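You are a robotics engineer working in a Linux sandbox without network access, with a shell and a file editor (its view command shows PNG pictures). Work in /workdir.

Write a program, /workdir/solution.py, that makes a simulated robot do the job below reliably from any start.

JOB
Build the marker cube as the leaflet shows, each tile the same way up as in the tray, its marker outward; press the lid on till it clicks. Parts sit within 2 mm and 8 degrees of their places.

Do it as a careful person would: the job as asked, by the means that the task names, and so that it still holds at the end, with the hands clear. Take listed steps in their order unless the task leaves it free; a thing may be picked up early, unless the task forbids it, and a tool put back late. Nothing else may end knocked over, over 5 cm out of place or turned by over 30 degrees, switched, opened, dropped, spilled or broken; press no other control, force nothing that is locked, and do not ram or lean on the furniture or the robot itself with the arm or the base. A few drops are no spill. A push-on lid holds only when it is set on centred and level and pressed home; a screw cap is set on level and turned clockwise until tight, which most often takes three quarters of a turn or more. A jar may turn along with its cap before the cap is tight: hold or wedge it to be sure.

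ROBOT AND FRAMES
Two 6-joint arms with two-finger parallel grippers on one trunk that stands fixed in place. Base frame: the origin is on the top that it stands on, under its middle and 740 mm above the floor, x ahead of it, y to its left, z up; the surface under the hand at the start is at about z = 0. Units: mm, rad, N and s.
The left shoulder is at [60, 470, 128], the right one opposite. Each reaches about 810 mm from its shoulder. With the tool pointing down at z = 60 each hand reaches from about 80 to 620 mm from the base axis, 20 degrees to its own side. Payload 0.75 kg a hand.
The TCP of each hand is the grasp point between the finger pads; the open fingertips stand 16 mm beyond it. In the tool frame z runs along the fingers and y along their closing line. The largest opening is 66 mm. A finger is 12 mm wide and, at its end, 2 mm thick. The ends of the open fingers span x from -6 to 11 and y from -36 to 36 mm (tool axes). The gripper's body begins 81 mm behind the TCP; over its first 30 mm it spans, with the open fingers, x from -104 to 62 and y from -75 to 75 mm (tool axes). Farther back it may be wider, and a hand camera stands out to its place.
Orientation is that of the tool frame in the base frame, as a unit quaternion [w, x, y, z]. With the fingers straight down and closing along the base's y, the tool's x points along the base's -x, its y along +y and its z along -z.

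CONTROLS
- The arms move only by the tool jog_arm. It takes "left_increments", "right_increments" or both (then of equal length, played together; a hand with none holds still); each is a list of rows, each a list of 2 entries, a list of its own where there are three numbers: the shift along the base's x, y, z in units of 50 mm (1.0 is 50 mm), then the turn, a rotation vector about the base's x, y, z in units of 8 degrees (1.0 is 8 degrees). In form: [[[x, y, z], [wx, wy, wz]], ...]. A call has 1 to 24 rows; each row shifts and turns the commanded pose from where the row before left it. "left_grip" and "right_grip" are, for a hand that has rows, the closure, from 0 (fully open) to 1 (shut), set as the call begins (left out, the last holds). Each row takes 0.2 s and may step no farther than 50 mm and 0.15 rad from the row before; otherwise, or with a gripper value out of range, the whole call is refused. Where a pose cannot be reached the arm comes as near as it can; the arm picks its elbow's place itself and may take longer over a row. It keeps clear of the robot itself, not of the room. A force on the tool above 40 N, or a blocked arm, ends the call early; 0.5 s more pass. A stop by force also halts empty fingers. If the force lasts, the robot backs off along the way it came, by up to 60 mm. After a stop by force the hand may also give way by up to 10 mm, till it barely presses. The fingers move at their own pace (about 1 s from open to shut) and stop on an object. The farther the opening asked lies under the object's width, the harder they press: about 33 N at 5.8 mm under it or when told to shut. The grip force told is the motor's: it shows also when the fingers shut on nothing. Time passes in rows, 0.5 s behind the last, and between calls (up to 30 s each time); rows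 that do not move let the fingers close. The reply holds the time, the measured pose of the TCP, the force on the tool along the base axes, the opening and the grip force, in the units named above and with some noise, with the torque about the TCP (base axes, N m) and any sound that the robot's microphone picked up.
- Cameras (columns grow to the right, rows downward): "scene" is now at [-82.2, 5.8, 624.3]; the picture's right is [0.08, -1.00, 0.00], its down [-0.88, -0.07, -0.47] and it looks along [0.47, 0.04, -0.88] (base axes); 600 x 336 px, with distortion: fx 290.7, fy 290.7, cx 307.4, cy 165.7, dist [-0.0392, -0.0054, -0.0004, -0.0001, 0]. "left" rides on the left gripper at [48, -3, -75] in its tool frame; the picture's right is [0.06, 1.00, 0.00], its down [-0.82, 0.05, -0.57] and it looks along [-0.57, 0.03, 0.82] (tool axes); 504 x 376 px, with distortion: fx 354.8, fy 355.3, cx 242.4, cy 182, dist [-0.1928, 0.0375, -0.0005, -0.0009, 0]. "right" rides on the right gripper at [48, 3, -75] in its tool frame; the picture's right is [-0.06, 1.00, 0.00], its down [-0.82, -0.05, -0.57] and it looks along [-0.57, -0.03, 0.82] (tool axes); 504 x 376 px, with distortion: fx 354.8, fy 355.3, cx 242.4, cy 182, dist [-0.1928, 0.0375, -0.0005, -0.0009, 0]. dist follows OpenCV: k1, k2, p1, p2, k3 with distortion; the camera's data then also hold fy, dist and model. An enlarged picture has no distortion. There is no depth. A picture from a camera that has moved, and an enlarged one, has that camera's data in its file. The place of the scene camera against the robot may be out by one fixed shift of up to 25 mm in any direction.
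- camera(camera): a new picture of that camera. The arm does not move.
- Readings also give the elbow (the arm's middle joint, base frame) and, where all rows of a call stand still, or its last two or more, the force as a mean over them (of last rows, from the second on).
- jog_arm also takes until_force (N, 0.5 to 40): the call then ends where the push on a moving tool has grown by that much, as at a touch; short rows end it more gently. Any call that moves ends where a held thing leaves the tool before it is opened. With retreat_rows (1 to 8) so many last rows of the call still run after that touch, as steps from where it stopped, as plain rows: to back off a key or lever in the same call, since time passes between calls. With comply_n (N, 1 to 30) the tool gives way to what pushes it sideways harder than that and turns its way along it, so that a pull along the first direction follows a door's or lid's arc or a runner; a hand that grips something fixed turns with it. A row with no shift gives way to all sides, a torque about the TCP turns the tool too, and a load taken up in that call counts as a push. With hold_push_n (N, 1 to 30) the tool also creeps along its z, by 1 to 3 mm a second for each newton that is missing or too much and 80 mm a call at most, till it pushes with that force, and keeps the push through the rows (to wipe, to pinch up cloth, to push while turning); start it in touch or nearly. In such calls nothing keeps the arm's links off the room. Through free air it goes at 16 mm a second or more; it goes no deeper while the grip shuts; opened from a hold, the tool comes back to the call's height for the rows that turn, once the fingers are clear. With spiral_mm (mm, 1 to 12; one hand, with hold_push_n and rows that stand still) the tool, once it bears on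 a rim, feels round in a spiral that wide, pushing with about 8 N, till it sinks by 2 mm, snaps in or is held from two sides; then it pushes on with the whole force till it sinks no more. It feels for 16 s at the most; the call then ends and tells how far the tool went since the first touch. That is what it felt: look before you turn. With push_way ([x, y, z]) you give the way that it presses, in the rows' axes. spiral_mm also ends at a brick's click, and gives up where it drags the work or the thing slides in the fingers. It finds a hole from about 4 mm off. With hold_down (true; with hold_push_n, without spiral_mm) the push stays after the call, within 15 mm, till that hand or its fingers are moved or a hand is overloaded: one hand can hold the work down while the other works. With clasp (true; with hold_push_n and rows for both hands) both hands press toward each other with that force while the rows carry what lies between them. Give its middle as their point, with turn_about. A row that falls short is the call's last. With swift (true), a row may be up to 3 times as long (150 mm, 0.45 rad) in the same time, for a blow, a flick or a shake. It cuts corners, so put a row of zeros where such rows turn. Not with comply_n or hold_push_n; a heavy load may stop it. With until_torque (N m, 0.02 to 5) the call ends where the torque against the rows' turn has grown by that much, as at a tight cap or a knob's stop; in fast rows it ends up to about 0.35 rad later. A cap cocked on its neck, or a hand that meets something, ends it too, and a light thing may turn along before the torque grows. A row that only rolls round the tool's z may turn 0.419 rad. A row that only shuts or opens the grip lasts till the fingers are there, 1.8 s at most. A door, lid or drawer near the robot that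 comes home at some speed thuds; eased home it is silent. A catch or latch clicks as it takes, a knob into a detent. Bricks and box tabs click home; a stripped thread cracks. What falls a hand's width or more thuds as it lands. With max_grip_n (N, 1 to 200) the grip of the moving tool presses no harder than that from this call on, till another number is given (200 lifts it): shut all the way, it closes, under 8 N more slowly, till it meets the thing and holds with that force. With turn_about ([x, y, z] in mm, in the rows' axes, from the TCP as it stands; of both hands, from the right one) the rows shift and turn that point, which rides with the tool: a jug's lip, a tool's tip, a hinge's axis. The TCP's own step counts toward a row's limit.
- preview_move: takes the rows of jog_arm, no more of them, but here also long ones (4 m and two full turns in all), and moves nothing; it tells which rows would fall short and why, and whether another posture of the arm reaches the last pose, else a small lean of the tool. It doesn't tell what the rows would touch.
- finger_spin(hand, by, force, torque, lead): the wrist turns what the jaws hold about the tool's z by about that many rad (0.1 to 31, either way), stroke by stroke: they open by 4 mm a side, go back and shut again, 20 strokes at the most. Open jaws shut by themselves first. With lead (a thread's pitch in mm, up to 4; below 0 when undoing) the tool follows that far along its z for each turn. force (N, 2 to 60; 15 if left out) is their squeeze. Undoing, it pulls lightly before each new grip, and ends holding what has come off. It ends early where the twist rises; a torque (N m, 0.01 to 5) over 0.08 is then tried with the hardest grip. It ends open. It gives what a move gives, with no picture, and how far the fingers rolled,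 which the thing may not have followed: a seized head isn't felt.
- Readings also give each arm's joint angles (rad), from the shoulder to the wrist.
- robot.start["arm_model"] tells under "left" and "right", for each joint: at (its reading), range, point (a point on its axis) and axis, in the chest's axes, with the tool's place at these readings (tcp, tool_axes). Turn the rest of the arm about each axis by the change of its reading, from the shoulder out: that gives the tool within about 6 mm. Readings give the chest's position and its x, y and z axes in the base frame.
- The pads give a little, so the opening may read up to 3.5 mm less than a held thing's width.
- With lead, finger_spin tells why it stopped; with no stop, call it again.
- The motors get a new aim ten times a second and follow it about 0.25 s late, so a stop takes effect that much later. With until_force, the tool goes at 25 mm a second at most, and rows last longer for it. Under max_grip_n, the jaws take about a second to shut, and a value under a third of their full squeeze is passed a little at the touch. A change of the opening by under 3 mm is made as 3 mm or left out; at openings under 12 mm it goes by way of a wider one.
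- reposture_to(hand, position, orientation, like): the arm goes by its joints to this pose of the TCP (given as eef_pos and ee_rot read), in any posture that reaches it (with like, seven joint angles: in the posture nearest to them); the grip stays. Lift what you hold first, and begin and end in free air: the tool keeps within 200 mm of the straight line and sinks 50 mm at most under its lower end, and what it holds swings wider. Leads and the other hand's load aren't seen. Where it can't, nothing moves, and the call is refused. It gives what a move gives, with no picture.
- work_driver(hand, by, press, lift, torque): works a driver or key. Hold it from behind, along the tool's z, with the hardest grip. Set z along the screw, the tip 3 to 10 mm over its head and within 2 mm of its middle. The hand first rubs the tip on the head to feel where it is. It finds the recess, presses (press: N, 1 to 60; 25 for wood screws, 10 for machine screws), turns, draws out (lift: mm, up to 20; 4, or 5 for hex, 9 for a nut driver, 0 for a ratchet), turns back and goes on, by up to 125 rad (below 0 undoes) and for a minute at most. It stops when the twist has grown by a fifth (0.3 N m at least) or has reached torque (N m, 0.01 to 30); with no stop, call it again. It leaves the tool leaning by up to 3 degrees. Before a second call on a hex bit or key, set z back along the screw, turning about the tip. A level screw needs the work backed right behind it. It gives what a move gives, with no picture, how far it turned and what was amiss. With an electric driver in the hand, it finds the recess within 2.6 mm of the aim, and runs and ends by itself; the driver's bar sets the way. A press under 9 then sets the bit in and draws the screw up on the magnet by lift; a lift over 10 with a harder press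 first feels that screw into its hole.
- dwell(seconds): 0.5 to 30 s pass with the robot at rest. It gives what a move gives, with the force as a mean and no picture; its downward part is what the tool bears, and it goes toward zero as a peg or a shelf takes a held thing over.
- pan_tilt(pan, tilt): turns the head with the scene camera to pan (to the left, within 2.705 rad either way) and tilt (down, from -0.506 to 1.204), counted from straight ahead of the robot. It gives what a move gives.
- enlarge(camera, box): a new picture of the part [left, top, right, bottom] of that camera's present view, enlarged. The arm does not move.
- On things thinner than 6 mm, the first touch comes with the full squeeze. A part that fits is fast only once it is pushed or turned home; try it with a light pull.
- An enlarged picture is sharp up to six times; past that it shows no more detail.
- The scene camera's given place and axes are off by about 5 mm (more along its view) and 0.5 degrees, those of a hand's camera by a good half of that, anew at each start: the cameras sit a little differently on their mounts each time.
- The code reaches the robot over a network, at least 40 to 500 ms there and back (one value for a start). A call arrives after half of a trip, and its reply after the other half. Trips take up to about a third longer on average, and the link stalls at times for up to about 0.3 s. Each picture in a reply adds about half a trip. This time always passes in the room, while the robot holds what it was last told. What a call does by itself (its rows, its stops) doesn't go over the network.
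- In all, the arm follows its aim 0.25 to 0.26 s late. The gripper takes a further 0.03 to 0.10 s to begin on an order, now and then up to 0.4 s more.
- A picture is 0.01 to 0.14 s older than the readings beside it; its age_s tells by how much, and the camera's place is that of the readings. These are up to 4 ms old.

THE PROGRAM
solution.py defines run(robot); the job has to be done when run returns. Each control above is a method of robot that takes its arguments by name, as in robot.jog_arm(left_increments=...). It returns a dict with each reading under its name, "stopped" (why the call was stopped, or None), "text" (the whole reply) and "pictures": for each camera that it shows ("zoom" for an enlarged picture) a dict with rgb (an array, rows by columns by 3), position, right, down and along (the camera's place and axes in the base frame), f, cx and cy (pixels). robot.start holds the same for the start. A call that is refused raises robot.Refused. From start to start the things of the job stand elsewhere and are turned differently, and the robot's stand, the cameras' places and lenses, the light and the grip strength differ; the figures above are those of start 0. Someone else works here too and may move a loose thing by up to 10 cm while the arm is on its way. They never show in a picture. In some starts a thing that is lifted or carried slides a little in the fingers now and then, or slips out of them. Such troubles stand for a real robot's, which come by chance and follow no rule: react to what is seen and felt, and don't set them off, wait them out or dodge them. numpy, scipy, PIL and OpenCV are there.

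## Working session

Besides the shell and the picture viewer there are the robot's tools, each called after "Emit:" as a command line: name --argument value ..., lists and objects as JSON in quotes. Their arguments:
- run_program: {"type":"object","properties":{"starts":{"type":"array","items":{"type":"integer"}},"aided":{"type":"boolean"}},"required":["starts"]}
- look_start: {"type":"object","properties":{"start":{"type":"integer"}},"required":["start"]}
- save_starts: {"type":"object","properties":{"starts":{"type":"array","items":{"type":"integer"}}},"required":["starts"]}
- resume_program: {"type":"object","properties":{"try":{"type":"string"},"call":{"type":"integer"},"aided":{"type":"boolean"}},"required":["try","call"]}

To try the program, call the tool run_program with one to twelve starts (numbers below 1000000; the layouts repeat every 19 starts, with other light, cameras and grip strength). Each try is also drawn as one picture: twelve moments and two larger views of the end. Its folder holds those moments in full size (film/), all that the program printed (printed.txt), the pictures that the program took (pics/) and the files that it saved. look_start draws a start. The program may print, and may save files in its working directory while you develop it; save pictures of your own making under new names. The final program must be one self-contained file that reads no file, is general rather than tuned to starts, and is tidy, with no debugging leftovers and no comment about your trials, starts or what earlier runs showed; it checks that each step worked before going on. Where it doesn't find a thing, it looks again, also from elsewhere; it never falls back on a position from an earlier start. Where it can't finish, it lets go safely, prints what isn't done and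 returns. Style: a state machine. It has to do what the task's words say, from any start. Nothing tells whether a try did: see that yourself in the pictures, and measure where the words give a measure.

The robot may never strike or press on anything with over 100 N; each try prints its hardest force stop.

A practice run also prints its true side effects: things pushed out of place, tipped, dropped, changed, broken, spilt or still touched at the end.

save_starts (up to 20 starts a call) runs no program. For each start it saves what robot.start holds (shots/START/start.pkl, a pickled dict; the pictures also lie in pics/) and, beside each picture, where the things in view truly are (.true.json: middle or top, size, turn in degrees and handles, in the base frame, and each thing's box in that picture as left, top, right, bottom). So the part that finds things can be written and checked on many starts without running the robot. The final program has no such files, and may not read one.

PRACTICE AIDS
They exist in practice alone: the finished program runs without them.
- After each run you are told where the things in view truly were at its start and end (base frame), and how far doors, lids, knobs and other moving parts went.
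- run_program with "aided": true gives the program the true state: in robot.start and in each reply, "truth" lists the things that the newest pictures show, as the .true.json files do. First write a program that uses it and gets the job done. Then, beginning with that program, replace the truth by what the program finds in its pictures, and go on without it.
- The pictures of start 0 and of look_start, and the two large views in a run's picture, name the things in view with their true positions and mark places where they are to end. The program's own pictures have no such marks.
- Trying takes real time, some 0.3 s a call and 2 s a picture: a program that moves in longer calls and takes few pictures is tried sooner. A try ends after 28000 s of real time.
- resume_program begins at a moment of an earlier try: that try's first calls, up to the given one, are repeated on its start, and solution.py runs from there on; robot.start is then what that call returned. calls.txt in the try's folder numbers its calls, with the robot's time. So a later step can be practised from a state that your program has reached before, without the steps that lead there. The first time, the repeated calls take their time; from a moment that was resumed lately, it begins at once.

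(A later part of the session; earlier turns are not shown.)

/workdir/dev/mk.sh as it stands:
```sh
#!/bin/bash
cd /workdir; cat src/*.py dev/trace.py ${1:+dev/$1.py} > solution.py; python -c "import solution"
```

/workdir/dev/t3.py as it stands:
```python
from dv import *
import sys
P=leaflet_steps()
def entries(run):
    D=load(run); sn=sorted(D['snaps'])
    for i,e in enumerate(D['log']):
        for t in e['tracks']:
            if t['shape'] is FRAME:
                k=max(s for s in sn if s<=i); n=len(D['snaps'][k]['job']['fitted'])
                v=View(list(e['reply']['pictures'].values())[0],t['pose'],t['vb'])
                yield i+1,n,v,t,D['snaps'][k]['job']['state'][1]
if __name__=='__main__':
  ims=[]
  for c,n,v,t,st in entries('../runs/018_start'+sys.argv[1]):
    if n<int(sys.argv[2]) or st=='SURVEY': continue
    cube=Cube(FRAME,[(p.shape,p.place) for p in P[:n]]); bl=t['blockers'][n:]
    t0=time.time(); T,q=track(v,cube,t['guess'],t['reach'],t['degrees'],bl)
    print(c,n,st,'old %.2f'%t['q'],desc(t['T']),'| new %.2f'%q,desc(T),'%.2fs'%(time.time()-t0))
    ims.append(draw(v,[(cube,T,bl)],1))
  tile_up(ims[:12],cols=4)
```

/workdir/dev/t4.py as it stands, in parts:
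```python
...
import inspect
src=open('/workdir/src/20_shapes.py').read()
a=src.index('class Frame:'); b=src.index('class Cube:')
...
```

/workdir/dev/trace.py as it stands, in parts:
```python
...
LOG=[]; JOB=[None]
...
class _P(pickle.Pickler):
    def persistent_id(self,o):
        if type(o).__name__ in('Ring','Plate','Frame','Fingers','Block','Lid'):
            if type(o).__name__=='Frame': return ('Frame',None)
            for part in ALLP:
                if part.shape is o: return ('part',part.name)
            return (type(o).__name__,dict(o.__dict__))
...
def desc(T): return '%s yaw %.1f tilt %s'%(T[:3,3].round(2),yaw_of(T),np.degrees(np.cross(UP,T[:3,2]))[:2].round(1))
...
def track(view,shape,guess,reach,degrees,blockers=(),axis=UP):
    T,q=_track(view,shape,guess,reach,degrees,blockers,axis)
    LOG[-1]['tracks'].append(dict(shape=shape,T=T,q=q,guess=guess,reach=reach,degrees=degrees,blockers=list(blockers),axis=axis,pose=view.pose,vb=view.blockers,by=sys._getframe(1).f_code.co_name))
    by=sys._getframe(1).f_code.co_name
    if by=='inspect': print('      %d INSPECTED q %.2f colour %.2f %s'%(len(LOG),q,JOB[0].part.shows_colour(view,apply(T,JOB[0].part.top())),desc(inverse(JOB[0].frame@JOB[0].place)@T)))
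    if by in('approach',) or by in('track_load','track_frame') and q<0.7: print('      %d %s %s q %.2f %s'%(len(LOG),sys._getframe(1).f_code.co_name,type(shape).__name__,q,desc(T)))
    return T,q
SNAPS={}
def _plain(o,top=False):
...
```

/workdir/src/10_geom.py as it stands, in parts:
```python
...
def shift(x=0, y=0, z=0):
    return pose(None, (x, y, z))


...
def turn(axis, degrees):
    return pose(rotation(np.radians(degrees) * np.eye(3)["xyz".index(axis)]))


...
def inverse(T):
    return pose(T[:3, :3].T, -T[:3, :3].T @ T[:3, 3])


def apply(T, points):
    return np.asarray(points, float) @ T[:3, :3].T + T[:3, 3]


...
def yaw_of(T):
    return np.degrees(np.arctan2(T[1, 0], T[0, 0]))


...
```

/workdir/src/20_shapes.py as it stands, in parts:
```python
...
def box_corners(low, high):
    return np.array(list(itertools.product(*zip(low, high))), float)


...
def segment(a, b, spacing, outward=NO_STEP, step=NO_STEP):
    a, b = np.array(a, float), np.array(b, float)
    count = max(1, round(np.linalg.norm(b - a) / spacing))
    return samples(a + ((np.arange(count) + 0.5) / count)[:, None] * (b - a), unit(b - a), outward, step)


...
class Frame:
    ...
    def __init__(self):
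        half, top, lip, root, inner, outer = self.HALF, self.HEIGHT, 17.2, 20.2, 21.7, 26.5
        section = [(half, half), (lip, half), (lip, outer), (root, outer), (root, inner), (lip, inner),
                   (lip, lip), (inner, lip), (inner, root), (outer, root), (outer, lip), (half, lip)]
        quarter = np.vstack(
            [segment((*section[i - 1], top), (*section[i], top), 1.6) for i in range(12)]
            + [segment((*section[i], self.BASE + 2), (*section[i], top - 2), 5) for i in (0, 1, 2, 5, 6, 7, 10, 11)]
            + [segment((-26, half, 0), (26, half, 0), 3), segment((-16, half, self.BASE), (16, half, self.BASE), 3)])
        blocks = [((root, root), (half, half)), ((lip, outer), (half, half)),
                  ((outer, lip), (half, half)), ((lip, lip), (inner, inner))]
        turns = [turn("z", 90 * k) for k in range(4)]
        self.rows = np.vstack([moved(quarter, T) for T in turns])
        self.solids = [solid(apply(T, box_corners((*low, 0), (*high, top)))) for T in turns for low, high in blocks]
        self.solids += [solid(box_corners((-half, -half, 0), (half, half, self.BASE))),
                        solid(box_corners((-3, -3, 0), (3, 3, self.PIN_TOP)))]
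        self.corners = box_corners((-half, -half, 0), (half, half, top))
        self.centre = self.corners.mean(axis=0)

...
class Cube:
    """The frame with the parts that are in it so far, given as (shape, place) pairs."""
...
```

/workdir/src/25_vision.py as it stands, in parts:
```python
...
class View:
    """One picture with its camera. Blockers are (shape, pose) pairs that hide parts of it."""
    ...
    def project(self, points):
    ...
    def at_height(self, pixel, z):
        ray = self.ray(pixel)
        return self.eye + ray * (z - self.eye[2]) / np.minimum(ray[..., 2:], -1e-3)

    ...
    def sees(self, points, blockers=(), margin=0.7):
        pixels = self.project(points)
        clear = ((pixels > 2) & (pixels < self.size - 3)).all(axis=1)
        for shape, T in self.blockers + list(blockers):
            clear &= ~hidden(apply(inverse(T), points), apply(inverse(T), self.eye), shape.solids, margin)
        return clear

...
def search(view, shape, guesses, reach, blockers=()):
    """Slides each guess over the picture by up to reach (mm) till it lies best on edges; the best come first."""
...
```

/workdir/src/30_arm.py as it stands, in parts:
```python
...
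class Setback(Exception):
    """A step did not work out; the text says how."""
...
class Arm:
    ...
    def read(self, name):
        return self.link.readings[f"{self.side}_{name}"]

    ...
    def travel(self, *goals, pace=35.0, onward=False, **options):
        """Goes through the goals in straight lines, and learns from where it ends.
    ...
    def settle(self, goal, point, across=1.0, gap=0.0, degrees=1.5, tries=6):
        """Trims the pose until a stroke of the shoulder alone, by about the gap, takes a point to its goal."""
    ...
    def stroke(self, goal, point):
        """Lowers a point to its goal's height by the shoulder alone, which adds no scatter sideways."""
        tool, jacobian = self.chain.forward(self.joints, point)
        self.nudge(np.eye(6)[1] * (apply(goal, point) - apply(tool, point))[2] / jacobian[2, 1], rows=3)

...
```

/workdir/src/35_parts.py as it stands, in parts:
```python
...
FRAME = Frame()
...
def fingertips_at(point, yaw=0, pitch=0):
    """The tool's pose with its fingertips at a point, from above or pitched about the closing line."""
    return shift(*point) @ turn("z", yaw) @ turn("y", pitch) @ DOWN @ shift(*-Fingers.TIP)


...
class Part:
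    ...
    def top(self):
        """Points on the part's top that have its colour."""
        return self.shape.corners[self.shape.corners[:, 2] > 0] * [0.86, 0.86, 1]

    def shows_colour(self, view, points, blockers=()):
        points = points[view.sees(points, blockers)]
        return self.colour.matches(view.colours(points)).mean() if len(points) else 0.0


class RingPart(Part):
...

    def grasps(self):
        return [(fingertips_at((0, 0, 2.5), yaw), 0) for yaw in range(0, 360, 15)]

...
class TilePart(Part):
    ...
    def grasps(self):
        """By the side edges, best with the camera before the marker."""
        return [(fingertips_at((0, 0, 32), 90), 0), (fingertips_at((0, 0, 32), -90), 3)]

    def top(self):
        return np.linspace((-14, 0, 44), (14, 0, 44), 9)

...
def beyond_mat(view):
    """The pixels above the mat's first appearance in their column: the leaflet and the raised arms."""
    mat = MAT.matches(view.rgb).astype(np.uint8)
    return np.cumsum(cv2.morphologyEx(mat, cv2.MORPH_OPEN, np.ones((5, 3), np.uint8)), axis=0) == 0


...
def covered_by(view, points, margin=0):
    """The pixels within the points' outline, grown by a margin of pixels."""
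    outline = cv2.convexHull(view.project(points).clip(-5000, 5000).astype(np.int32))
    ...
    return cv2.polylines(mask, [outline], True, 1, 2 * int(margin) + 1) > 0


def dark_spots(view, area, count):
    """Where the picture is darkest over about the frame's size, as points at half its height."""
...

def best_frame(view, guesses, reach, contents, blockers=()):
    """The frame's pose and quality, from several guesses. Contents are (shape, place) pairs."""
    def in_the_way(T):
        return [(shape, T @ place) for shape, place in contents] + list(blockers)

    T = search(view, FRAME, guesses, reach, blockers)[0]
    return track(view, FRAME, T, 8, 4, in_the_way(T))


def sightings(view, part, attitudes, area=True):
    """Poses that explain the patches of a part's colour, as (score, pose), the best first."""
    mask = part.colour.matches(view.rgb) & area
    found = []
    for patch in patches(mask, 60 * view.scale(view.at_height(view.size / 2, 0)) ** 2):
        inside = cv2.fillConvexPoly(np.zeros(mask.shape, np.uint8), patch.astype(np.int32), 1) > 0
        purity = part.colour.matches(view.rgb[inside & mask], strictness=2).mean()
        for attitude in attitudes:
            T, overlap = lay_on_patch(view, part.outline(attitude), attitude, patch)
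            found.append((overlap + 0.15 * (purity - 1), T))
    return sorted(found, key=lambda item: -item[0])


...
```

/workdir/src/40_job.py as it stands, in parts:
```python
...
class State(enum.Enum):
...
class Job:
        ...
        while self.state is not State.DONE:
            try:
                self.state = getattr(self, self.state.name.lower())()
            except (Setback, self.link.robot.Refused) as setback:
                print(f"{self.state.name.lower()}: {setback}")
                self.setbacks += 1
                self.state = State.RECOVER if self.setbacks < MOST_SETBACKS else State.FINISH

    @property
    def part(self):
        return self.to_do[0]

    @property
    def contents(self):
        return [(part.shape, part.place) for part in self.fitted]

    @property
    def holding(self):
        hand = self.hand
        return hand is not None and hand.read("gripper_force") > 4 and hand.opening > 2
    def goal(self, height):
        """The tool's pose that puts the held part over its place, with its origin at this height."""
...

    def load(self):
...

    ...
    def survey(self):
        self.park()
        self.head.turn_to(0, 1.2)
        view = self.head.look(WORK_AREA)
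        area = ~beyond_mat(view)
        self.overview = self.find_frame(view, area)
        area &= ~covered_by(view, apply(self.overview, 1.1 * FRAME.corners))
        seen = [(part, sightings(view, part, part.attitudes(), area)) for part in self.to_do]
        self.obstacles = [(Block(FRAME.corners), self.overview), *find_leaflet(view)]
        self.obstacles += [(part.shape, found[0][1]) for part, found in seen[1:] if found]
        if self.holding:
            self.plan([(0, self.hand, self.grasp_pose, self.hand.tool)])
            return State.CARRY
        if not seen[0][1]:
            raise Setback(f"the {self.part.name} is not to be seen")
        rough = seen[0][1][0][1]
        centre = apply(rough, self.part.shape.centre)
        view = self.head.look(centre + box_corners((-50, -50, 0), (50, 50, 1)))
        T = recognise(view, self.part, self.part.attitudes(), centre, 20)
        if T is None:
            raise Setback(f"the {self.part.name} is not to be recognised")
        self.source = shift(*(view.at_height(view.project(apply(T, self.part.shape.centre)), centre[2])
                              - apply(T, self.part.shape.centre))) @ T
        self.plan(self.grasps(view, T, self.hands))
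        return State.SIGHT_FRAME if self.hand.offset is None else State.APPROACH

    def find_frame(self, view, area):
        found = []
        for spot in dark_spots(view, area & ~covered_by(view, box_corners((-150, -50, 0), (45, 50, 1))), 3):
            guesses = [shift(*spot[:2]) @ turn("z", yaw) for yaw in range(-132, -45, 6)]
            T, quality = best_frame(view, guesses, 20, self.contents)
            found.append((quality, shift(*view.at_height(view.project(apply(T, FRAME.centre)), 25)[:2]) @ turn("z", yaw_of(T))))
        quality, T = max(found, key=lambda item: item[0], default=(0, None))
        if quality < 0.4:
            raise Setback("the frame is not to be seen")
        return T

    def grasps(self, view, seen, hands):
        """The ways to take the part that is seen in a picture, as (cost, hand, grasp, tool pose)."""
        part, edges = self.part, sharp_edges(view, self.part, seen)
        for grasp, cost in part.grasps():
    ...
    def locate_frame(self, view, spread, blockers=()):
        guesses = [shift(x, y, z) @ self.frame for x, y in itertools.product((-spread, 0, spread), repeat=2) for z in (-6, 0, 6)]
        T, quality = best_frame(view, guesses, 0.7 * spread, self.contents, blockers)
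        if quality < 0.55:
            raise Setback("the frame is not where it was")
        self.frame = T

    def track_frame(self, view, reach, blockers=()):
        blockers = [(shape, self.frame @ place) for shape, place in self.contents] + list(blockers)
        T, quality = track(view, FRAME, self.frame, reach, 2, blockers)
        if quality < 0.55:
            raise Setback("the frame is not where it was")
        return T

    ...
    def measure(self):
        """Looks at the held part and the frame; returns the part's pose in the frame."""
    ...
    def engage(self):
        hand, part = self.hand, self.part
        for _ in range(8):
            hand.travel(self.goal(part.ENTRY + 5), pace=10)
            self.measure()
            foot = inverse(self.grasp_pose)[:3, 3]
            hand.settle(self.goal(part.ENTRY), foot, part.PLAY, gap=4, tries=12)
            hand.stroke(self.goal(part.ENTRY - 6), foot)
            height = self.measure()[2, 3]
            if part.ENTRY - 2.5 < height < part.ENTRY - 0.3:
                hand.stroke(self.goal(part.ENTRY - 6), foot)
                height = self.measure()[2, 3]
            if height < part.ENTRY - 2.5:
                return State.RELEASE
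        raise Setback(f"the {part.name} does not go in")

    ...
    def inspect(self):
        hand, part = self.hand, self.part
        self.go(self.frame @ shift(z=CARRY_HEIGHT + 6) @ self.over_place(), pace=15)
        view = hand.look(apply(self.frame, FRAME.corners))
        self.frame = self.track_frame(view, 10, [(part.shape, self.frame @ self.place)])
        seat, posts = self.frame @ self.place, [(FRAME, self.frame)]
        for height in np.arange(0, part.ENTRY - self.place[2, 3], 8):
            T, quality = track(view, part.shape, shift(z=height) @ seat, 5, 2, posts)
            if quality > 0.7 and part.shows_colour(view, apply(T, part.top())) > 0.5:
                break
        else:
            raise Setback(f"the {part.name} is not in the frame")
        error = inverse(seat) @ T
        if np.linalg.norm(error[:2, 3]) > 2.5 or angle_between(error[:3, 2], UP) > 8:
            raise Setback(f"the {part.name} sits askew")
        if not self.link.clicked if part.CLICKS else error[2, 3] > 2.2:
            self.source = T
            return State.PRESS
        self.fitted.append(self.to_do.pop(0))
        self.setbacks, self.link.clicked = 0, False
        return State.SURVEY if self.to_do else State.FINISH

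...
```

```bash
cd /workdir; python - <<'E'
s=open('src/20_shapes.py').read()
s=s.replace("self.HALF, self.HEIGHT, 17.2, 20.2, 21.7, 26.5","self.HALF, self.HEIGHT, 17.1, 20.15, 21.65, 26.35")
s=s.replace("[segment((-26, half, 0), (26, half, 0), 3), segment((-16, half, self.BASE), (16, half, self.BASE), 3)])",
 "[segment((-x, half, z), (x, half, z), 3) for x, z in ((26, 0.7), (16, self.BASE))])")
open('src/20_shapes.py','w').write(s)

s=open('src/35_parts.py').read()
a=s.index('def best_frame('); b=s.index('def sightings(')
s=s[:a]+'''def best_frame(view, cube, guesses, reach, blockers=()):
    """The frame's pose and quality, from several guesses."""
    return track(view, cube, search(view, cube, guesses, reach, blockers)[0], 8, 4, blockers)


'''+s[b:]
s=s.replace("fingertips_at((0, 0, 32), 90), 0), (fingertips_at((0, 0, 32), -90), 3)","fingertips_at((0, 0, 27), 90), 0), (fingertips_at((0, 0, 27), -90), 3)")
s=s.replace('''TABLE = ''','''ROBOT_FEET = [box_corners((-150, -50, 0), (45, 50, 1)), box_corners((-100, 350, 0), (190, 600, 60)),
              box_corners((-100, -600, 0), (190, -350, 60))]
TABLE = ''')
open('src/35_parts.py','w').write(s)

s=open('src/40_job.py').read()
s=s.replace('''    @property
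    def contents(self):
        return [(part.shape, part.place) for part in self.fitted]
''','''    @property
    def cube(self):
        return Cube(FRAME, [(part.shape, part.place) for part in self.fitted])
''')
a=s.index('    def find_frame('); b=s.index('    def grasps(')
s=s[:a]+'''    def find_frame(self, view, area):
        """The frame's front is the side that faces the robot at first, however it is turned later."""
        front, found = -90 if self.overview is None else yaw_of(self.overview), []
        for spot in dark_spots(view, area, 3):
            guesses = [shift(*spot[:2]) @ turn("z", front + yaw) for yaw in range(-42, 45, 6)]
            T, quality = best_frame(view, self.cube, guesses, 20)
            if view.sees(apply(T, FRAME.corners)).all():
                found.append((quality, on_table(view, T, FRAME.centre, FRAME.centre[2])))
        quality, T = max(found, key=lambda item: item[0], default=(0, None))
        if quality < 0.45:
            raise Setback("the frame is not to be seen")
        return shift(*T[:2, 3]) @ turn("z", yaw_of(T))

'''+s[b:]
s=s.replace('''        area = ~beyond_mat(view)
''','''        area = ~beyond_mat(view) & ~np.any([covered_by(view, foot) for foot in ROBOT_FEET], axis=0)
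''')
s=s.replace('''        self.source = shift(*(view.at_height(view.project(apply(T, self.part.shape.centre)), centre[2])
                              - apply(T, self.part.shape.centre))) @ T
''','''        self.source = on_table(view, T, self.part.shape.centre, centre[2])
''')
s=s.replace("T, quality = best_frame(view, guesses, 0.7 * spread, self.contents, blockers)","T, quality = best_frame(view, self.cube, guesses, 0.7 * spread, blockers)")
s=s.replace('''        blockers = [(shape, self.frame @ place) for shape, place in self.contents] + list(blockers)
        T, quality = track(view, FRAME, self.frame, reach, 2, blockers)
''','''        T, quality = track(view, self.cube, self.frame, reach, 2, blockers)
''')
s=s.replace('''        seat, posts = self.frame @ self.place, [(FRAME, self.frame)]
        for height in np.arange(0, part.ENTRY - self.place[2, 3], 8):
            T, quality = track(view, part.shape, shift(z=height) @ seat, 5, 2, posts)
''','''        seat, others = self.frame @ self.place, [(FRAME, self.frame)]
        for height in np.arange(0, part.ENTRY - self.place[2, 3], 3):
            T, quality = fit(view, part.shape, shift(z=height) @ seat, ((0.1, 0.1, 3), 1), 1.8, others)
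''')
s=s.replace('''        for _ in range(8):
            hand.travel(self.goal(part.ENTRY + 5), pace=10)
            self.measure()
            foot = inverse(self.grasp_pose)[:3, 3]
            hand.settle(self.goal(part.ENTRY), foot, part.PLAY, gap=4, tries=12)
            hand.stroke(self.goal(part.ENTRY - 6), foot)
            height = self.measure()[2, 3]
            if part.ENTRY - 2.5 < height < part.ENTRY - 0.3:
                hand.stroke(self.goal(part.ENTRY - 6), foot)
                height = self.measure()[2, 3]
            if height < part.ENTRY - 2.5:
                return State.RELEASE
''','''        for _ in range(8):
            hand.travel(self.goal(part.ENTRY + 5), pace=10)
            self.measure()
            foot = inverse(self.grasp_pose)[:3, 3]
            hand.settle(self.goal(part.ENTRY), foot, part.PLAY, gap=4, tries=12)
            for _ in range(2):
                hand.stroke(self.goal(part.ENTRY - 6), foot)
                depth = part.ENTRY - self.measure()[2, 3]
                if depth > 2.5:
                    return State.RELEASE
                if -1 < depth < 0.4:
                    break
''')
open('src/40_job.py','w').write(s)
s=open('src/35_parts.py').read()
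s=s.replace('''def best_frame(''','''def on_table(view, T, point, height):
    """The pose moved along the line of sight, till a point of it is at a height."""
    point = apply(T, point)
    return shift(*view.at_height(view.project(point), height) - point) @ T


def best_frame(''')
open('src/35_parts.py','w').write(s)
t=open('dev/trace.py').read()
t=t.replace("if type(o).__name__ in('Ring','Plate','Frame','Fingers','Block','Lid'):","if type(o).__name__ in('Ring','Plate','Frame','Fingers','Block','Cube'):")
a=t.index("    if by=='inspect'"); b=t.index("    if by in('approach',)")
t=t[:a]+t[b:]
t=t.replace("SNAPS={}",'''_fit=fit
def fit(view,shape,guess,spread,reach,blockers=()):
    T,q=_fit(view,shape,guess,spread,reach,blockers)
    if sys._getframe(1).f_code.co_name=='inspect':
        LOG[-1]['tracks'].append(dict(shape=shape,T=T,q=q,guess=guess,reach=reach,degrees=0,blockers=list(blockers),pose=view.pose,vb=view.blockers,by='inspect'))
        print('      %d INSPECTED q %.2f colour %.2f %s'%(len(LOG),q,JOB[0].part.shows_colour(view,apply(T,JOB[0].part.top())),desc(inverse(JOB[0].frame@JOB[0].place)@T)))
    return T,q
SNAPS={}''')
open('dev/trace.py','w').write(t)
E
cd dev; cat > t5.py <<'E'
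from t3 import *
# survey frames and inspections, offline
for s in (7,8,9,10,11,12):
    D=load('../runs/018_start%d'%s); sn=sorted(D['snaps']); out=[]; J=object.__new__(Job); J.overview=None; ins=[]
    for i,e in enumerate(D['log']):
        k=max(x for x in sn if x<=i); job=D['snaps'][k]['job']; n=len(job['fitted']); J.fitted=P[:n]
        if e['name']=='enlarge' and e['args']['camera']=='scene' and e['tracks'] and e['tracks'][0]['shape'] is FRAME:
            v=View(e['reply']['pictures']['zoom']); area=~beyond_mat(v)&~np.any([covered_by(v,f) for f in ROBOT_FEET],axis=0)
            qs=[]
            for spot in dark_spots(v,area,3):
                T,q=best_frame(v,J.cube,[shift(*spot[:2])@turn('z',-90+y) for y in range(-42,45,6)],20); qs.append('%.2f'%q)
            out.append('%d:'%n+','.join(qs))
        if job['state'][1]=='INSPECT' and e['tracks'] and (not ins or ins[-1][0]!=n):
            t=e['tracks'][0]; v=View(e['reply']['pictures']['zoom'],t['pose'],t['vb']); part=P[n]
            F,qf=track(v,J.cube,t['guess'],10,2,[(part.shape,t['guess']@job['place'])]); seat=F@job['place']
            T,q=fit(v,part.shape,seat,((0.1,0.1,3),1),1.8,[(FRAME,F)])
            ins.append((n,'%.2f %.2f %s'%(qf,q,(inverse(seat)@T)[:3,3].round(1))))
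    print(s,' '.join(out)); print('   ',' | '.join(i[1] for i in ins))
E
time python t5.py
```

```text
7 0:0.69,0.43,0.31 1:0.69,0.36,0.69 2:0.69,0.41,0.69 3:0.69,0.32,0.39 4:0.66,0.66,0.35 5:0.63,0.63,0.25 5:0.64,0.62,0.24 6:0.64,0.34,0.27 6:0.64,0.32,0.32 6:0.64,0.32,0.31 6:0.65,0.33,0.26 7:0.65,0.35,0.35 7:0.65,0.34,0.36 7:0.65,0.35,0.35
    0.88 0.87 [ 0.1 -0.  -0.5] | 0.87 0.96 [-0.1 -0.2 -0. ] | 0.88 0.93 [ 0.  -0.1  0.3] | 0.88 1.00 [-0.2 -0.   0.4] | 0.89 1.00 [-0.1 -0.1 -0. ] | 0.81 1.00 [-0.2  0.   0.3] | 0.87 1.00 [-0.  -0.  -0.9] | 0.82 1.00 [ 0.2 -0.   1.4]
8 0:0.78,0.33,0.56 1:0.74,0.74,0.74 2:0.75,0.43,0.74 3:0.75,0.35,0.74 4:0.77,0.77,0.25 5:0.78,0.78,0.78 6:0.77,0.76,0.77 6:0.77,0.76,0.77 7:0.74,0.74,0.32
    0.87 0.93 [ 0.1  0.1 -0.3] | 0.88 0.93 [-0.  -0.1  0.7] | 0.88 0.92 [-0.1  0.1  0.2] | 0.83 1.00 [-0.1 -0.   0.7] | 0.81 0.99 [ 0.2 -0.1  0.4] | 0.73 1.00 [ 0.1 -0.1  0.4] | 0.74 1.00 [-0.3 -0.   0.6] | 0.88 1.00 [-0.  -0.2  0.7]
9 0:0.67,0.44,0.26 1:0.65,0.45,0.31 2:0.66,0.40,0.26 3:0.65,0.46,0.27 4:0.64,0.64,0.39 5:0.62,0.43,0.36 6:0.62,0.45,0.27 7:0.62,0.35,0.62
    0.87 0.84 [ 0.1 -0.  -0.1] | 0.89 0.92 [0.  0.1 0.7] | 0.88 0.88 [-0.   0.1  0.1] | 0.85 1.00 [ 0.1 -0.1  0.3] | 0.89 1.00 [ 0.2 -0.1  0.2] | 0.76 1.00 [-0.1 -0.1  0.3] | 0.70 1.00 [ 0.2 -0.1  0.5] | 0.78 1.00 [0.1 0.1 0.7]
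10 0:0.66,0.30,0.32 1:0.66,0.66,0.32 2:0.66,0.67,0.31 3:0.66,0.33,0.31 4:0.62,0.62,0.29 5:0.63,0.37,0.21 6:0.62,0.36,0.18
    0.87 0.95 [ 0.1 -0.1 -0.5] | 0.86 0.91 [-0.1 -0.1  0.2] | 0.86 0.79 [-0.   0.  -0.3] | 0.82 1.00 [ 0.1 -0.1  0.3] | 0.89 1.00 [-0.3 -0.1  0.2] | 0.86 1.00 [-0.   0.   0.5] | 0.85 1.00 [ 0.  -0.  -0.3]
11 0:0.70,0.27,0.35 1:0.71,0.71,0.70 2:0.70,0.49,0.69 3:0.69,0.69,0.69 4:0.70,0.70,0.42 5:0.70,0.70,0.28 6:0.70,0.71,0.27 7:0.73,0.72,0.33 7:0.72,0.73,0.36 7:0.70,0.70,0.32 7:0.72,0.70,0.32 7:0.71,0.70,0.34 7:0.70,0.69,0.31 7:0.73,0.72,0.31 7:0.72,0.71,0.32
    0.83 0.84 [ 0.1 -0.  -0.4] | 0.86 0.96 [-0.1  0.   0. ] | 0.86 0.91 [-0.  0. -0.] | 0.89 1.00 [-0.3  0.1  0.8] | 0.83 1.00 [-0.  -0.   0.3] | 0.77 1.00 [0.2 0.  0.3] | 0.74 1.00 [-0.3 -0.1  0.2]
12 0:0.74,0.35,0.47 1:0.73,0.74,0.74 2:0.76,0.75,0.75 3:0.72,0.71,0.71 4:0.74,0.75,0.74 5:0.78,0.77,0.78 6:0.74,0.47,0.74
    0.88 0.89 [ 0.1  0.  -0.6] | 0.88 0.95 [-0.1 -0.   0.5] | 0.86 0.95 [-0.1  0.1  0.2] | 0.87 1.00 [-0.4  0.   0.4] | 0.87 1.00 [-0.3 -0.   0.1] | 0.78 1.00 [ 0.2 -0.   0.3] | 0.79 1.00 [ 0.  -0.  -0.8]
real	3m35.344s
user	3m26.663s
sys	0m8.536s
```

```bash
cd /workdir; python - <<'E'
s=open('src/40_job.py').read()
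s=s.replace('''                found.append((quality, on_table(view, T, FRAME.centre, FRAME.centre[2])))
''','''                found.append((quality, on_table(view, T, FRAME.centre, FRAME.centre[2])))
                if quality > 0.58:
                    break
''')
open('src/40_job.py','w').write(s)
E
dev/mk.sh
```

```text
(no output)
```

Emit:
run_program --starts '[13,14,15,16,17,18,19,20,21,22,23,24]'

```text
start 13: the program ran to its end; ended at 295 s after 228 calls; force stops 0; side effects: none; picture: runs/019_start13/film.png
truly, at the start (base frame, mm): cube frame middle [200.0, 39.0, 25.0], turned -90.0 degrees; brass ballast middle [87.0, 44.0, 7.0], turned 4.0 degrees; rubber damper middle [101.0, 232.0, 9.0], turned -91.0 degrees; motion sensor middle [192.0, 230.0, 9.0], turned -91.0 degrees; red marker tile middle [191.0, -141.0, 26.0], turned -89.0 degrees; green marker tile middle [103.0, -226.0, 26.0], turned -89.0 degrees; yellow marker tile middle [193.0, -225.0, 26.0], turned -89.0 degrees; orange marker tile middle [101.0, -142.0, 26.0], turned -89.0 degrees; cube lid middle [191.0, 150.0, 11.0], turned -91.0 degrees; marker cube leaflet middle [395.0, -31.0, 133.0], turned -89.0 degrees; marker tile tray middle [147.0, -183.0, 7.0], turned -89.0 degrees; cube core tray middle [151.0, 189.0, 6.0], turned -91.0 degrees
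truly, at the end (base frame, mm): cube frame middle [197.0, 36.0, 25.0], turned -90.0 degrees; brass ballast middle [197.0, 36.0, 13.0], turned 7.0 degrees; rubber damper middle [197.0, 36.0, 25.0], turned -89.0 degrees; motion sensor middle [197.0, 36.0, 34.0], turned -93.0 degrees; red marker tile middle [173.0, 35.0, 28.0], turned -90.0 degrees; green marker tile middle [197.0, 12.0, 28.0], turned 0.0 degrees; orange marker tile middle [196.0, 59.0, 28.0], turned -180.0 degrees; cube lid middle [197.0, 36.0, 50.0], turned -90.0 degrees; marker tile tray middle [147.0, -184.0, 7.0], turned -89.0 degrees; cube core tray middle [151.0, 189.0, 6.0], turned -91.0 degrees; marker cube leaflet middle [395.0, -31.0, 133.0], turned -89.0 degrees
RASP orange tile t=218
   settle 1 left [ 0.24 -0.15  0.24]
173 CARRY orange tile t=224
      175 best_frame [0.79] [196.12  36.15   0.67] yaw -86.1 tilt [ 0.3 -0.4]
175 ENGAGE orange tile t=229
   177 in frame [ 0.81  0.49 47.28] yaw 0.2 tilt [0.6 0.1] z 53.28 F [2.3, 5.2, 7.1] tip [ 0.08  0.33 31.92]
   settle 3 left [0.25 0.28 1.67]
   182 in frame [ 0.45  1.15 44.24] yaw -0.1 tilt [0.8 0. ] z 50.24 F [-1.3, -3.3, 3.3] tip [ 0.07  0.33 31.94]
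   184 in frame [ 1.04  0.63 44.33] yaw 0.3 tilt [ 0.6 -0. ] z 50.33 F [0.7, 2.9, -2.0] tip [ 0.07  0.34 31.92]
   settle 3 left [0.41 0.28 3.69]
   189 in frame [-0.94 -0.43 45.14] yaw 0.0 tilt [0.2 0.2] z 51.14 F [-7.4, -25.6, -6.2] tip [ 0.08  0.34 31.9 ]
   191 in frame [-0.41  0.22 37.79] yaw -0.1 tilt [ 1.1 -0.1] z 43.79 F [-6.1, -25.5, -4.1] tip [ 0.08  0.34 31.91]
191 RELEASE orange tile t=244
   193 in frame [ 0.23 -0.07 12.55] yaw -0.1 tilt [-0.2 -0.1] z 18.55 F [5.3, 25.2, 3.8] tip [ 0.07  0.27 32.07]
194 INSPECT orange tile t=248
      196 INSPECTED q 1.00 colour 1.00 [ 0.21 -0.01  0.05] yaw 0.0 tilt [0.4 0.1]
196 SURVEY lid t=250
      198 best_frame [0.73] [200.28  37.69  12.05] yaw -89.6 tilt [-0.2  0.4]
      199 recognise [0.93, 0.93, 0.93, 0.93, 0.93] [194.85 151.48  20.29] yaw -91.1 tilt [ 0.  -0.1]
   plan left source [199.87 154.11  10.  ] yaw -91.1 tilt [ 0.  -0.1] tool yaw -1 tip [ -0. -13.  -2.] place yaw 0
200 APPROACH lid t=254
      202 recognise [1.0] [182.43 148.43   8.35] yaw -89.5 tilt [-0.  -0.1]
      204 approach Plate q 1.00 [182.54 148.26   8.61] yaw -89.5 tilt [-0.1 -0.1]
204 GRASP lid t=261
   settle 1 left [0.36 0.36 0.2 ]
208 CARRY lid t=267
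      210 best_frame [0.86] [187.95  34.11  -3.47] yaw -88.2 tilt [-0.2 -0.1]
210 ENGAGE lid t=270
   212 in frame [ 0.79  0.37 13.79] yaw -0.0 tilt [0.1 0. ] z 63.79 F [1.5, -3.0, 5.2] tip [  0.1  -12.94  -2.13]
   settle 0 left [ 0.39 -0.77  6.29]
   214 in frame [-0.35 -0.19  3.62] yaw -0.1 tilt [-0.2  1. ] z 53.62 F [-1.3, 1.7, 3.9] tip [  0.08 -12.97  -2.13]
214 RELEASE lid t=274
   216 in frame [-0.43 -0.11  2.55] yaw -0.2 tilt [-0.2 -1. ] z 52.55 F [3.3, -15.2, 5.7] tip [  0.08 -12.97  -2.12]
217 INSPECT lid t=277
      219 INSPECTED q 1.00 colour 1.00 [ 0.09 -0.08  1.7 ] yaw -0.1 tilt [-0.2 -0.3]
219 PRESS lid t=278
   settle 0 left [ 1.4  -0.21  4.18]
   [222 jog_arm] None ['heard: snap']
225 INSPECT lid t=290
      227 INSPECTED q 1.00 colour 1.00 [-0.2  -0.03  0.36] yaw -0.1 tilt [-0.3 -0.3]
227 FINISH  t=291
the cube is built

start 14: the program ran to its end; ended at 419 s after 250 calls; force stops 0; side effects: none; picture: runs/019_start14/film.png
truly, at the start (base frame, mm): cube frame middle [101.0, 8.0, 25.0], turned -78.0 degrees; brass ballast middle [64.0, 156.0, 11.0], turned 67.0 degrees; rubber damper middle [61.0, 226.0, 9.0], turned -89.0 degrees; motion sensor middle [153.0, 228.0, 9.0], turned -89.0 degrees; red marker tile middle [150.0, -150.0, 26.0], turned -88.0 degrees; green marker tile middle [63.0, -237.0, 26.0], turned -88.0 degrees; yellow marker tile middle [153.0, -234.0, 26.0], turned -88.0 degrees; orange marker tile middle [60.0, -153.0, 26.0], turned -88.0 degrees; cube lid middle [155.0, 148.0, 11.0], turned -89.0 degrees; marker cube leaflet middle [418.0, -47.0, 133.0], turned -87.0 degrees; cube core tray middle [114.0, 185.0, 6.0], turned -89.0 degrees; marker tile tray middle [106.0, -193.0, 7.0], turned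 -88.0 degrees
truly, at the end (base frame, mm): cube frame middle [100.0, 10.0, 25.0], turned -78.0 degrees; brass ballast middle [100.0, 10.0, 13.0], turned 80.0 degrees; rubber damper middle [100.0, 10.0, 25.0], turned -73.0 degrees; motion sensor middle [100.0, 10.0, 34.0], turned -78.0 degrees; red marker tile middle [77.0, 5.0, 28.0], turned -78.0 degrees; orange marker tile middle [95.0, 33.0, 28.0], turned -168.0 degrees; cube lid middle [100.0, 10.0, 50.0], turned -78.0 degrees; cube core tray middle [114.0, 185.0, 6.0], turned -89.0 degrees; marker tile tray middle [106.0, -195.0, 7.0], turned -88.0 degrees; marker cube leaflet middle [418.0, -47.0, 133.0], turned -87.0 degrees
 0.99, 0.91, 1.0] [  58.86 -150.77    6.33] yaw -88.9 tilt [0.8 0.4]
   plan right source [  59.46 -151.37    4.  ] yaw -88.9 tilt [0.8 0.4] tool yaw 1 tip [ 0.  0. 27.] place yaw -79
193 APPROACH orange tile t=316
      195 recognise [0.93] [  48.22 -149.56    0.54] yaw -87.3 tilt [-0.2  0. ]
      197 approach Plate q 0.98 [  48.63 -149.06    1.27] yaw -87.2 tilt [ 0.  -0.5]
197 GRASP orange tile t=326
   settle 1 left [-0.25  0.09  0.67]
201 CARRY orange tile t=334
      204 best_frame [0.82] [86.77 16.95 -5.59] yaw -77.2 tilt [0.2 0.1]
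204 ENGAGE orange tile t=341
   206 in frame [ 1.08  0.46 48.5 ] yaw 0.1 tilt [ 0.4 -0.2] z 54.50 F [1.8, 23.8, 2.6] tip [ 0.09 -0.3  27.26]
   settle 3 left [0.28 1.06 5.24]
   211 in frame [ 0.2  -0.23 39.76] yaw 0.0 tilt [ 1.  -0.2] z 45.76 F [-0.2, 0.2, 4.7] tip [ 0.08 -0.3  27.27]
211 RELEASE orange tile t=351
   213 in frame [ 0.24  0.32 17.25] yaw -0.2 tilt [ 0.2 -0.2] z 23.25 F [-0.6, 0.8, 6.1] tip [ 0.06 -0.37 27.41]
214 INSPECT orange tile t=356
      216 INSPECTED q 1.00 colour 1.00 [ 0.31 -0.04  0.39] yaw 0.0 tilt [0.2 0.1]
216 SURVEY lid t=358
      218 best_frame [0.69] [98.35 16.61  8.58] yaw -78.6 tilt [0.9 0.9]
      219 recognise [1.0, 1.0, 1.0, 1.0, 1.0] [153.98 151.68  18.57] yaw -89.2 tilt [ 0.6 -0.4]
   plan left source [157.55 153.87  10.  ] yaw -89.2 tilt [ 0.6 -0.4] tool yaw 1 tip [ -0. -13.  -2.] place yaw 11
220 APPROACH lid t=364
      222 recognise [1.0] [152.38 148.54  11.07] yaw -86.4 tilt [ 0.1 -0.1]
      224 approach Plate q 1.00 [151.78 147.78  11.01] yaw -86.5 tilt [-0.1 -0.1]
224 GRASP lid t=373
   settle 1 left [-0.35 -0.66 -0.53]
228 CARRY lid t=381
      230 best_frame [0.86] [97.96 12.41 -0.42] yaw -75.8 tilt [-0.1 -0.1]
230 ENGAGE lid t=385
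   232 in frame [-0.38  0.13 12.28] yaw -0.2 tilt [-0.1  0.1] z 62.28 F [2.5, -18.3, -0.9] tip [  0.1  -13.55  -2.36]
   settle 2 left [-0.09 -0.61  5.17]
   236 in frame [ 0.02 -0.17  2.92] yaw -0.4 tilt [0.3 0.5] z 52.92 F [-1.6, 18.1, 0.3] tip [  0.1  -13.54  -2.36]
236 RELEASE lid t=392
   238 in frame [ 0.1  -0.16  2.23] yaw -0.4 tilt [-0.4 -0.2] z 52.23 F [-1.1, -15.7, 5.0] tip [  0.11 -13.55  -2.37]
239 INSPECT lid t=397
      241 INSPECTED q 1.00 colour 1.00 [-0.06 -0.24  1.  ] yaw -0.2 tilt [-0.1  0.1]
241 PRESS lid t=399
   settle 0 left [ 0.51 -0.62  5.81]
   [244 jog_arm] None ['heard: snap']
247 INSPECT lid t=412
      249 INSPECTED q 1.00 colour 1.00 [ 0.03 -0.28 -0.15] yaw -0.1 tilt [0.1 0. ]
249 FINISH  t=414
the cube is built

start 15: the program ran to its end; ended at 118 s after 98 calls; force stops 0; side effects: none; picture: runs/019_start15/film.png
truly, at the start (base frame, mm): cube frame middle [213.0, -20.0, 25.0], turned -78.0 degrees; brass ballast middle [65.0, 139.0, 11.0], turned -64.0 degrees; rubber damper middle [93.0, 232.0, 9.0], turned -90.0 degrees; motion sensor middle [185.0, 232.0, 9.0], turned -90.0 degrees; red marker tile middle [197.0, -145.0, 26.0], turned -90.0 degrees; green marker tile middle [108.0, -230.0, 26.0], turned -90.0 degrees; yellow marker tile middle [198.0, -229.0, 26.0], turned -90.0 degrees; orange marker tile middle [107.0, -146.0, 26.0], turned -90.0 degrees; cube lid middle [162.0, 142.0, 11.0], turned 99.0 degrees; marker cube leaflet middle [403.0, 5.0, 133.0], turned -88.0 degrees; marker tile tray middle [152.0, -187.0, 7.0], turned -90.0 degrees; cube core tray middle [145.0, 190.0, 6.0], turned -90.0 degrees
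truly, at the end (base frame, mm): cube frame middle [214.0, -21.0, 25.0], turned -78.0 degrees; brass ballast middle [214.0, -21.0, 13.0], turned -49.0 degrees; rubber damper middle [213.0, -21.0, 41.0], turned -79.0 degrees; motion sensor middle [185.0, 232.0, 9.0], turned -90.0 degrees; red marker tile middle [197.0, -145.0, 26.0], turned -90.0 degrees; green marker tile middle [108.0, -230.0, 26.0], turned -90.0 degrees; yellow marker tile middle [198.0, -229.0, 26.0], turned -90.0 degrees; orange marker tile middle [107.0, -146.0, 26.0], turned -90.0 degrees; cube lid middle [162.0, 142.0, 11.0], turned 99.0 degrees; marker tile tray middle [152.0, -187.0, 7.0], turned -90.0 degrees; cube core tray middle [145.0, 190.0, 6.0], turned -90.0 degrees; marker cube leaflet middle [403.0, 5.0, 133.0], turned -88.0 degrees
amper t=74
   59 in frame [-0.12 -0.54 19.35] yaw 0.1 tilt [ 1.  -7.1] z 39.35 F [0.9, -3.8, 21.8] tip [-1.55 -0.2  -0.55]
60 INSPECT rubber damper t=77
      62 INSPECTED q 0.32 colour 0.71 [-0.01 -0.07 -0.75] yaw -0.0 tilt [-0.4  0.1]
      62 INSPECTED q 0.24 colour 1.00 [ 0.03 -0.04  6.79] yaw 0.0 tilt [0.2 0.2]
      62 INSPECTED q 0.24 colour 1.00 [ 0.02 -0.04  6.94] yaw 0.0 tilt [0.2 0.1]
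      62 INSPECTED q 0.30 colour 1.00 [ 0.02 -0.09  9.62] yaw -0.0 tilt [ 0.5 -0.1]
      62 INSPECTED q 0.28 colour 1.00 [ 0.05 -0.02  9.73] yaw -0.0 tilt [ 0.8 -0.3]
      62 INSPECTED q 0.42 colour 1.00 [ 0.04 -0.16 16.15] yaw -0.0 tilt [-0.  0.]
      62 INSPECTED q 0.42 colour 1.00 [ 0.04 -0.16 16.16] yaw -0.0 tilt [-0.   0.1]
      62 INSPECTED q 0.42 colour 1.00 [ 0.03 -0.16 16.18] yaw -0.0 tilt [-0.   0.1]
inspect: the rubber damper is not in the frame
62 RECOVER rubber damper t=79
64 SURVEY rubber damper t=83
      66 best_frame [0.62] [210.18 -15.84  -3.97] yaw -78.6 tilt [0.6 0.2]
      67 recognise [0.28] None
survey: the rubber damper is not to be recognised
67 RECOVER rubber damper t=86
69 SURVEY rubber damper t=90
      71 best_frame [0.62] [210.08 -15.83  -3.76] yaw -78.6 tilt [0.6 0.2]
      72 recognise [0.25] None
survey: the rubber damper is not to be recognised
72 RECOVER rubber damper t=91
74 SURVEY rubber damper t=95
      76 best_frame [0.63] [210.24 -15.84  -4.07] yaw -78.7 tilt [0.6 0.2]
      77 recognise [0.24] None
survey: the rubber damper is not to be recognised
77 RECOVER rubber damper t=96
79 SURVEY rubber damper t=100
      81 best_frame [0.62] [210.01 -15.85  -3.59] yaw -78.6 tilt [0.6 0.1]
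      82 recognise [0.31] None
survey: the rubber damper is not to be recognised
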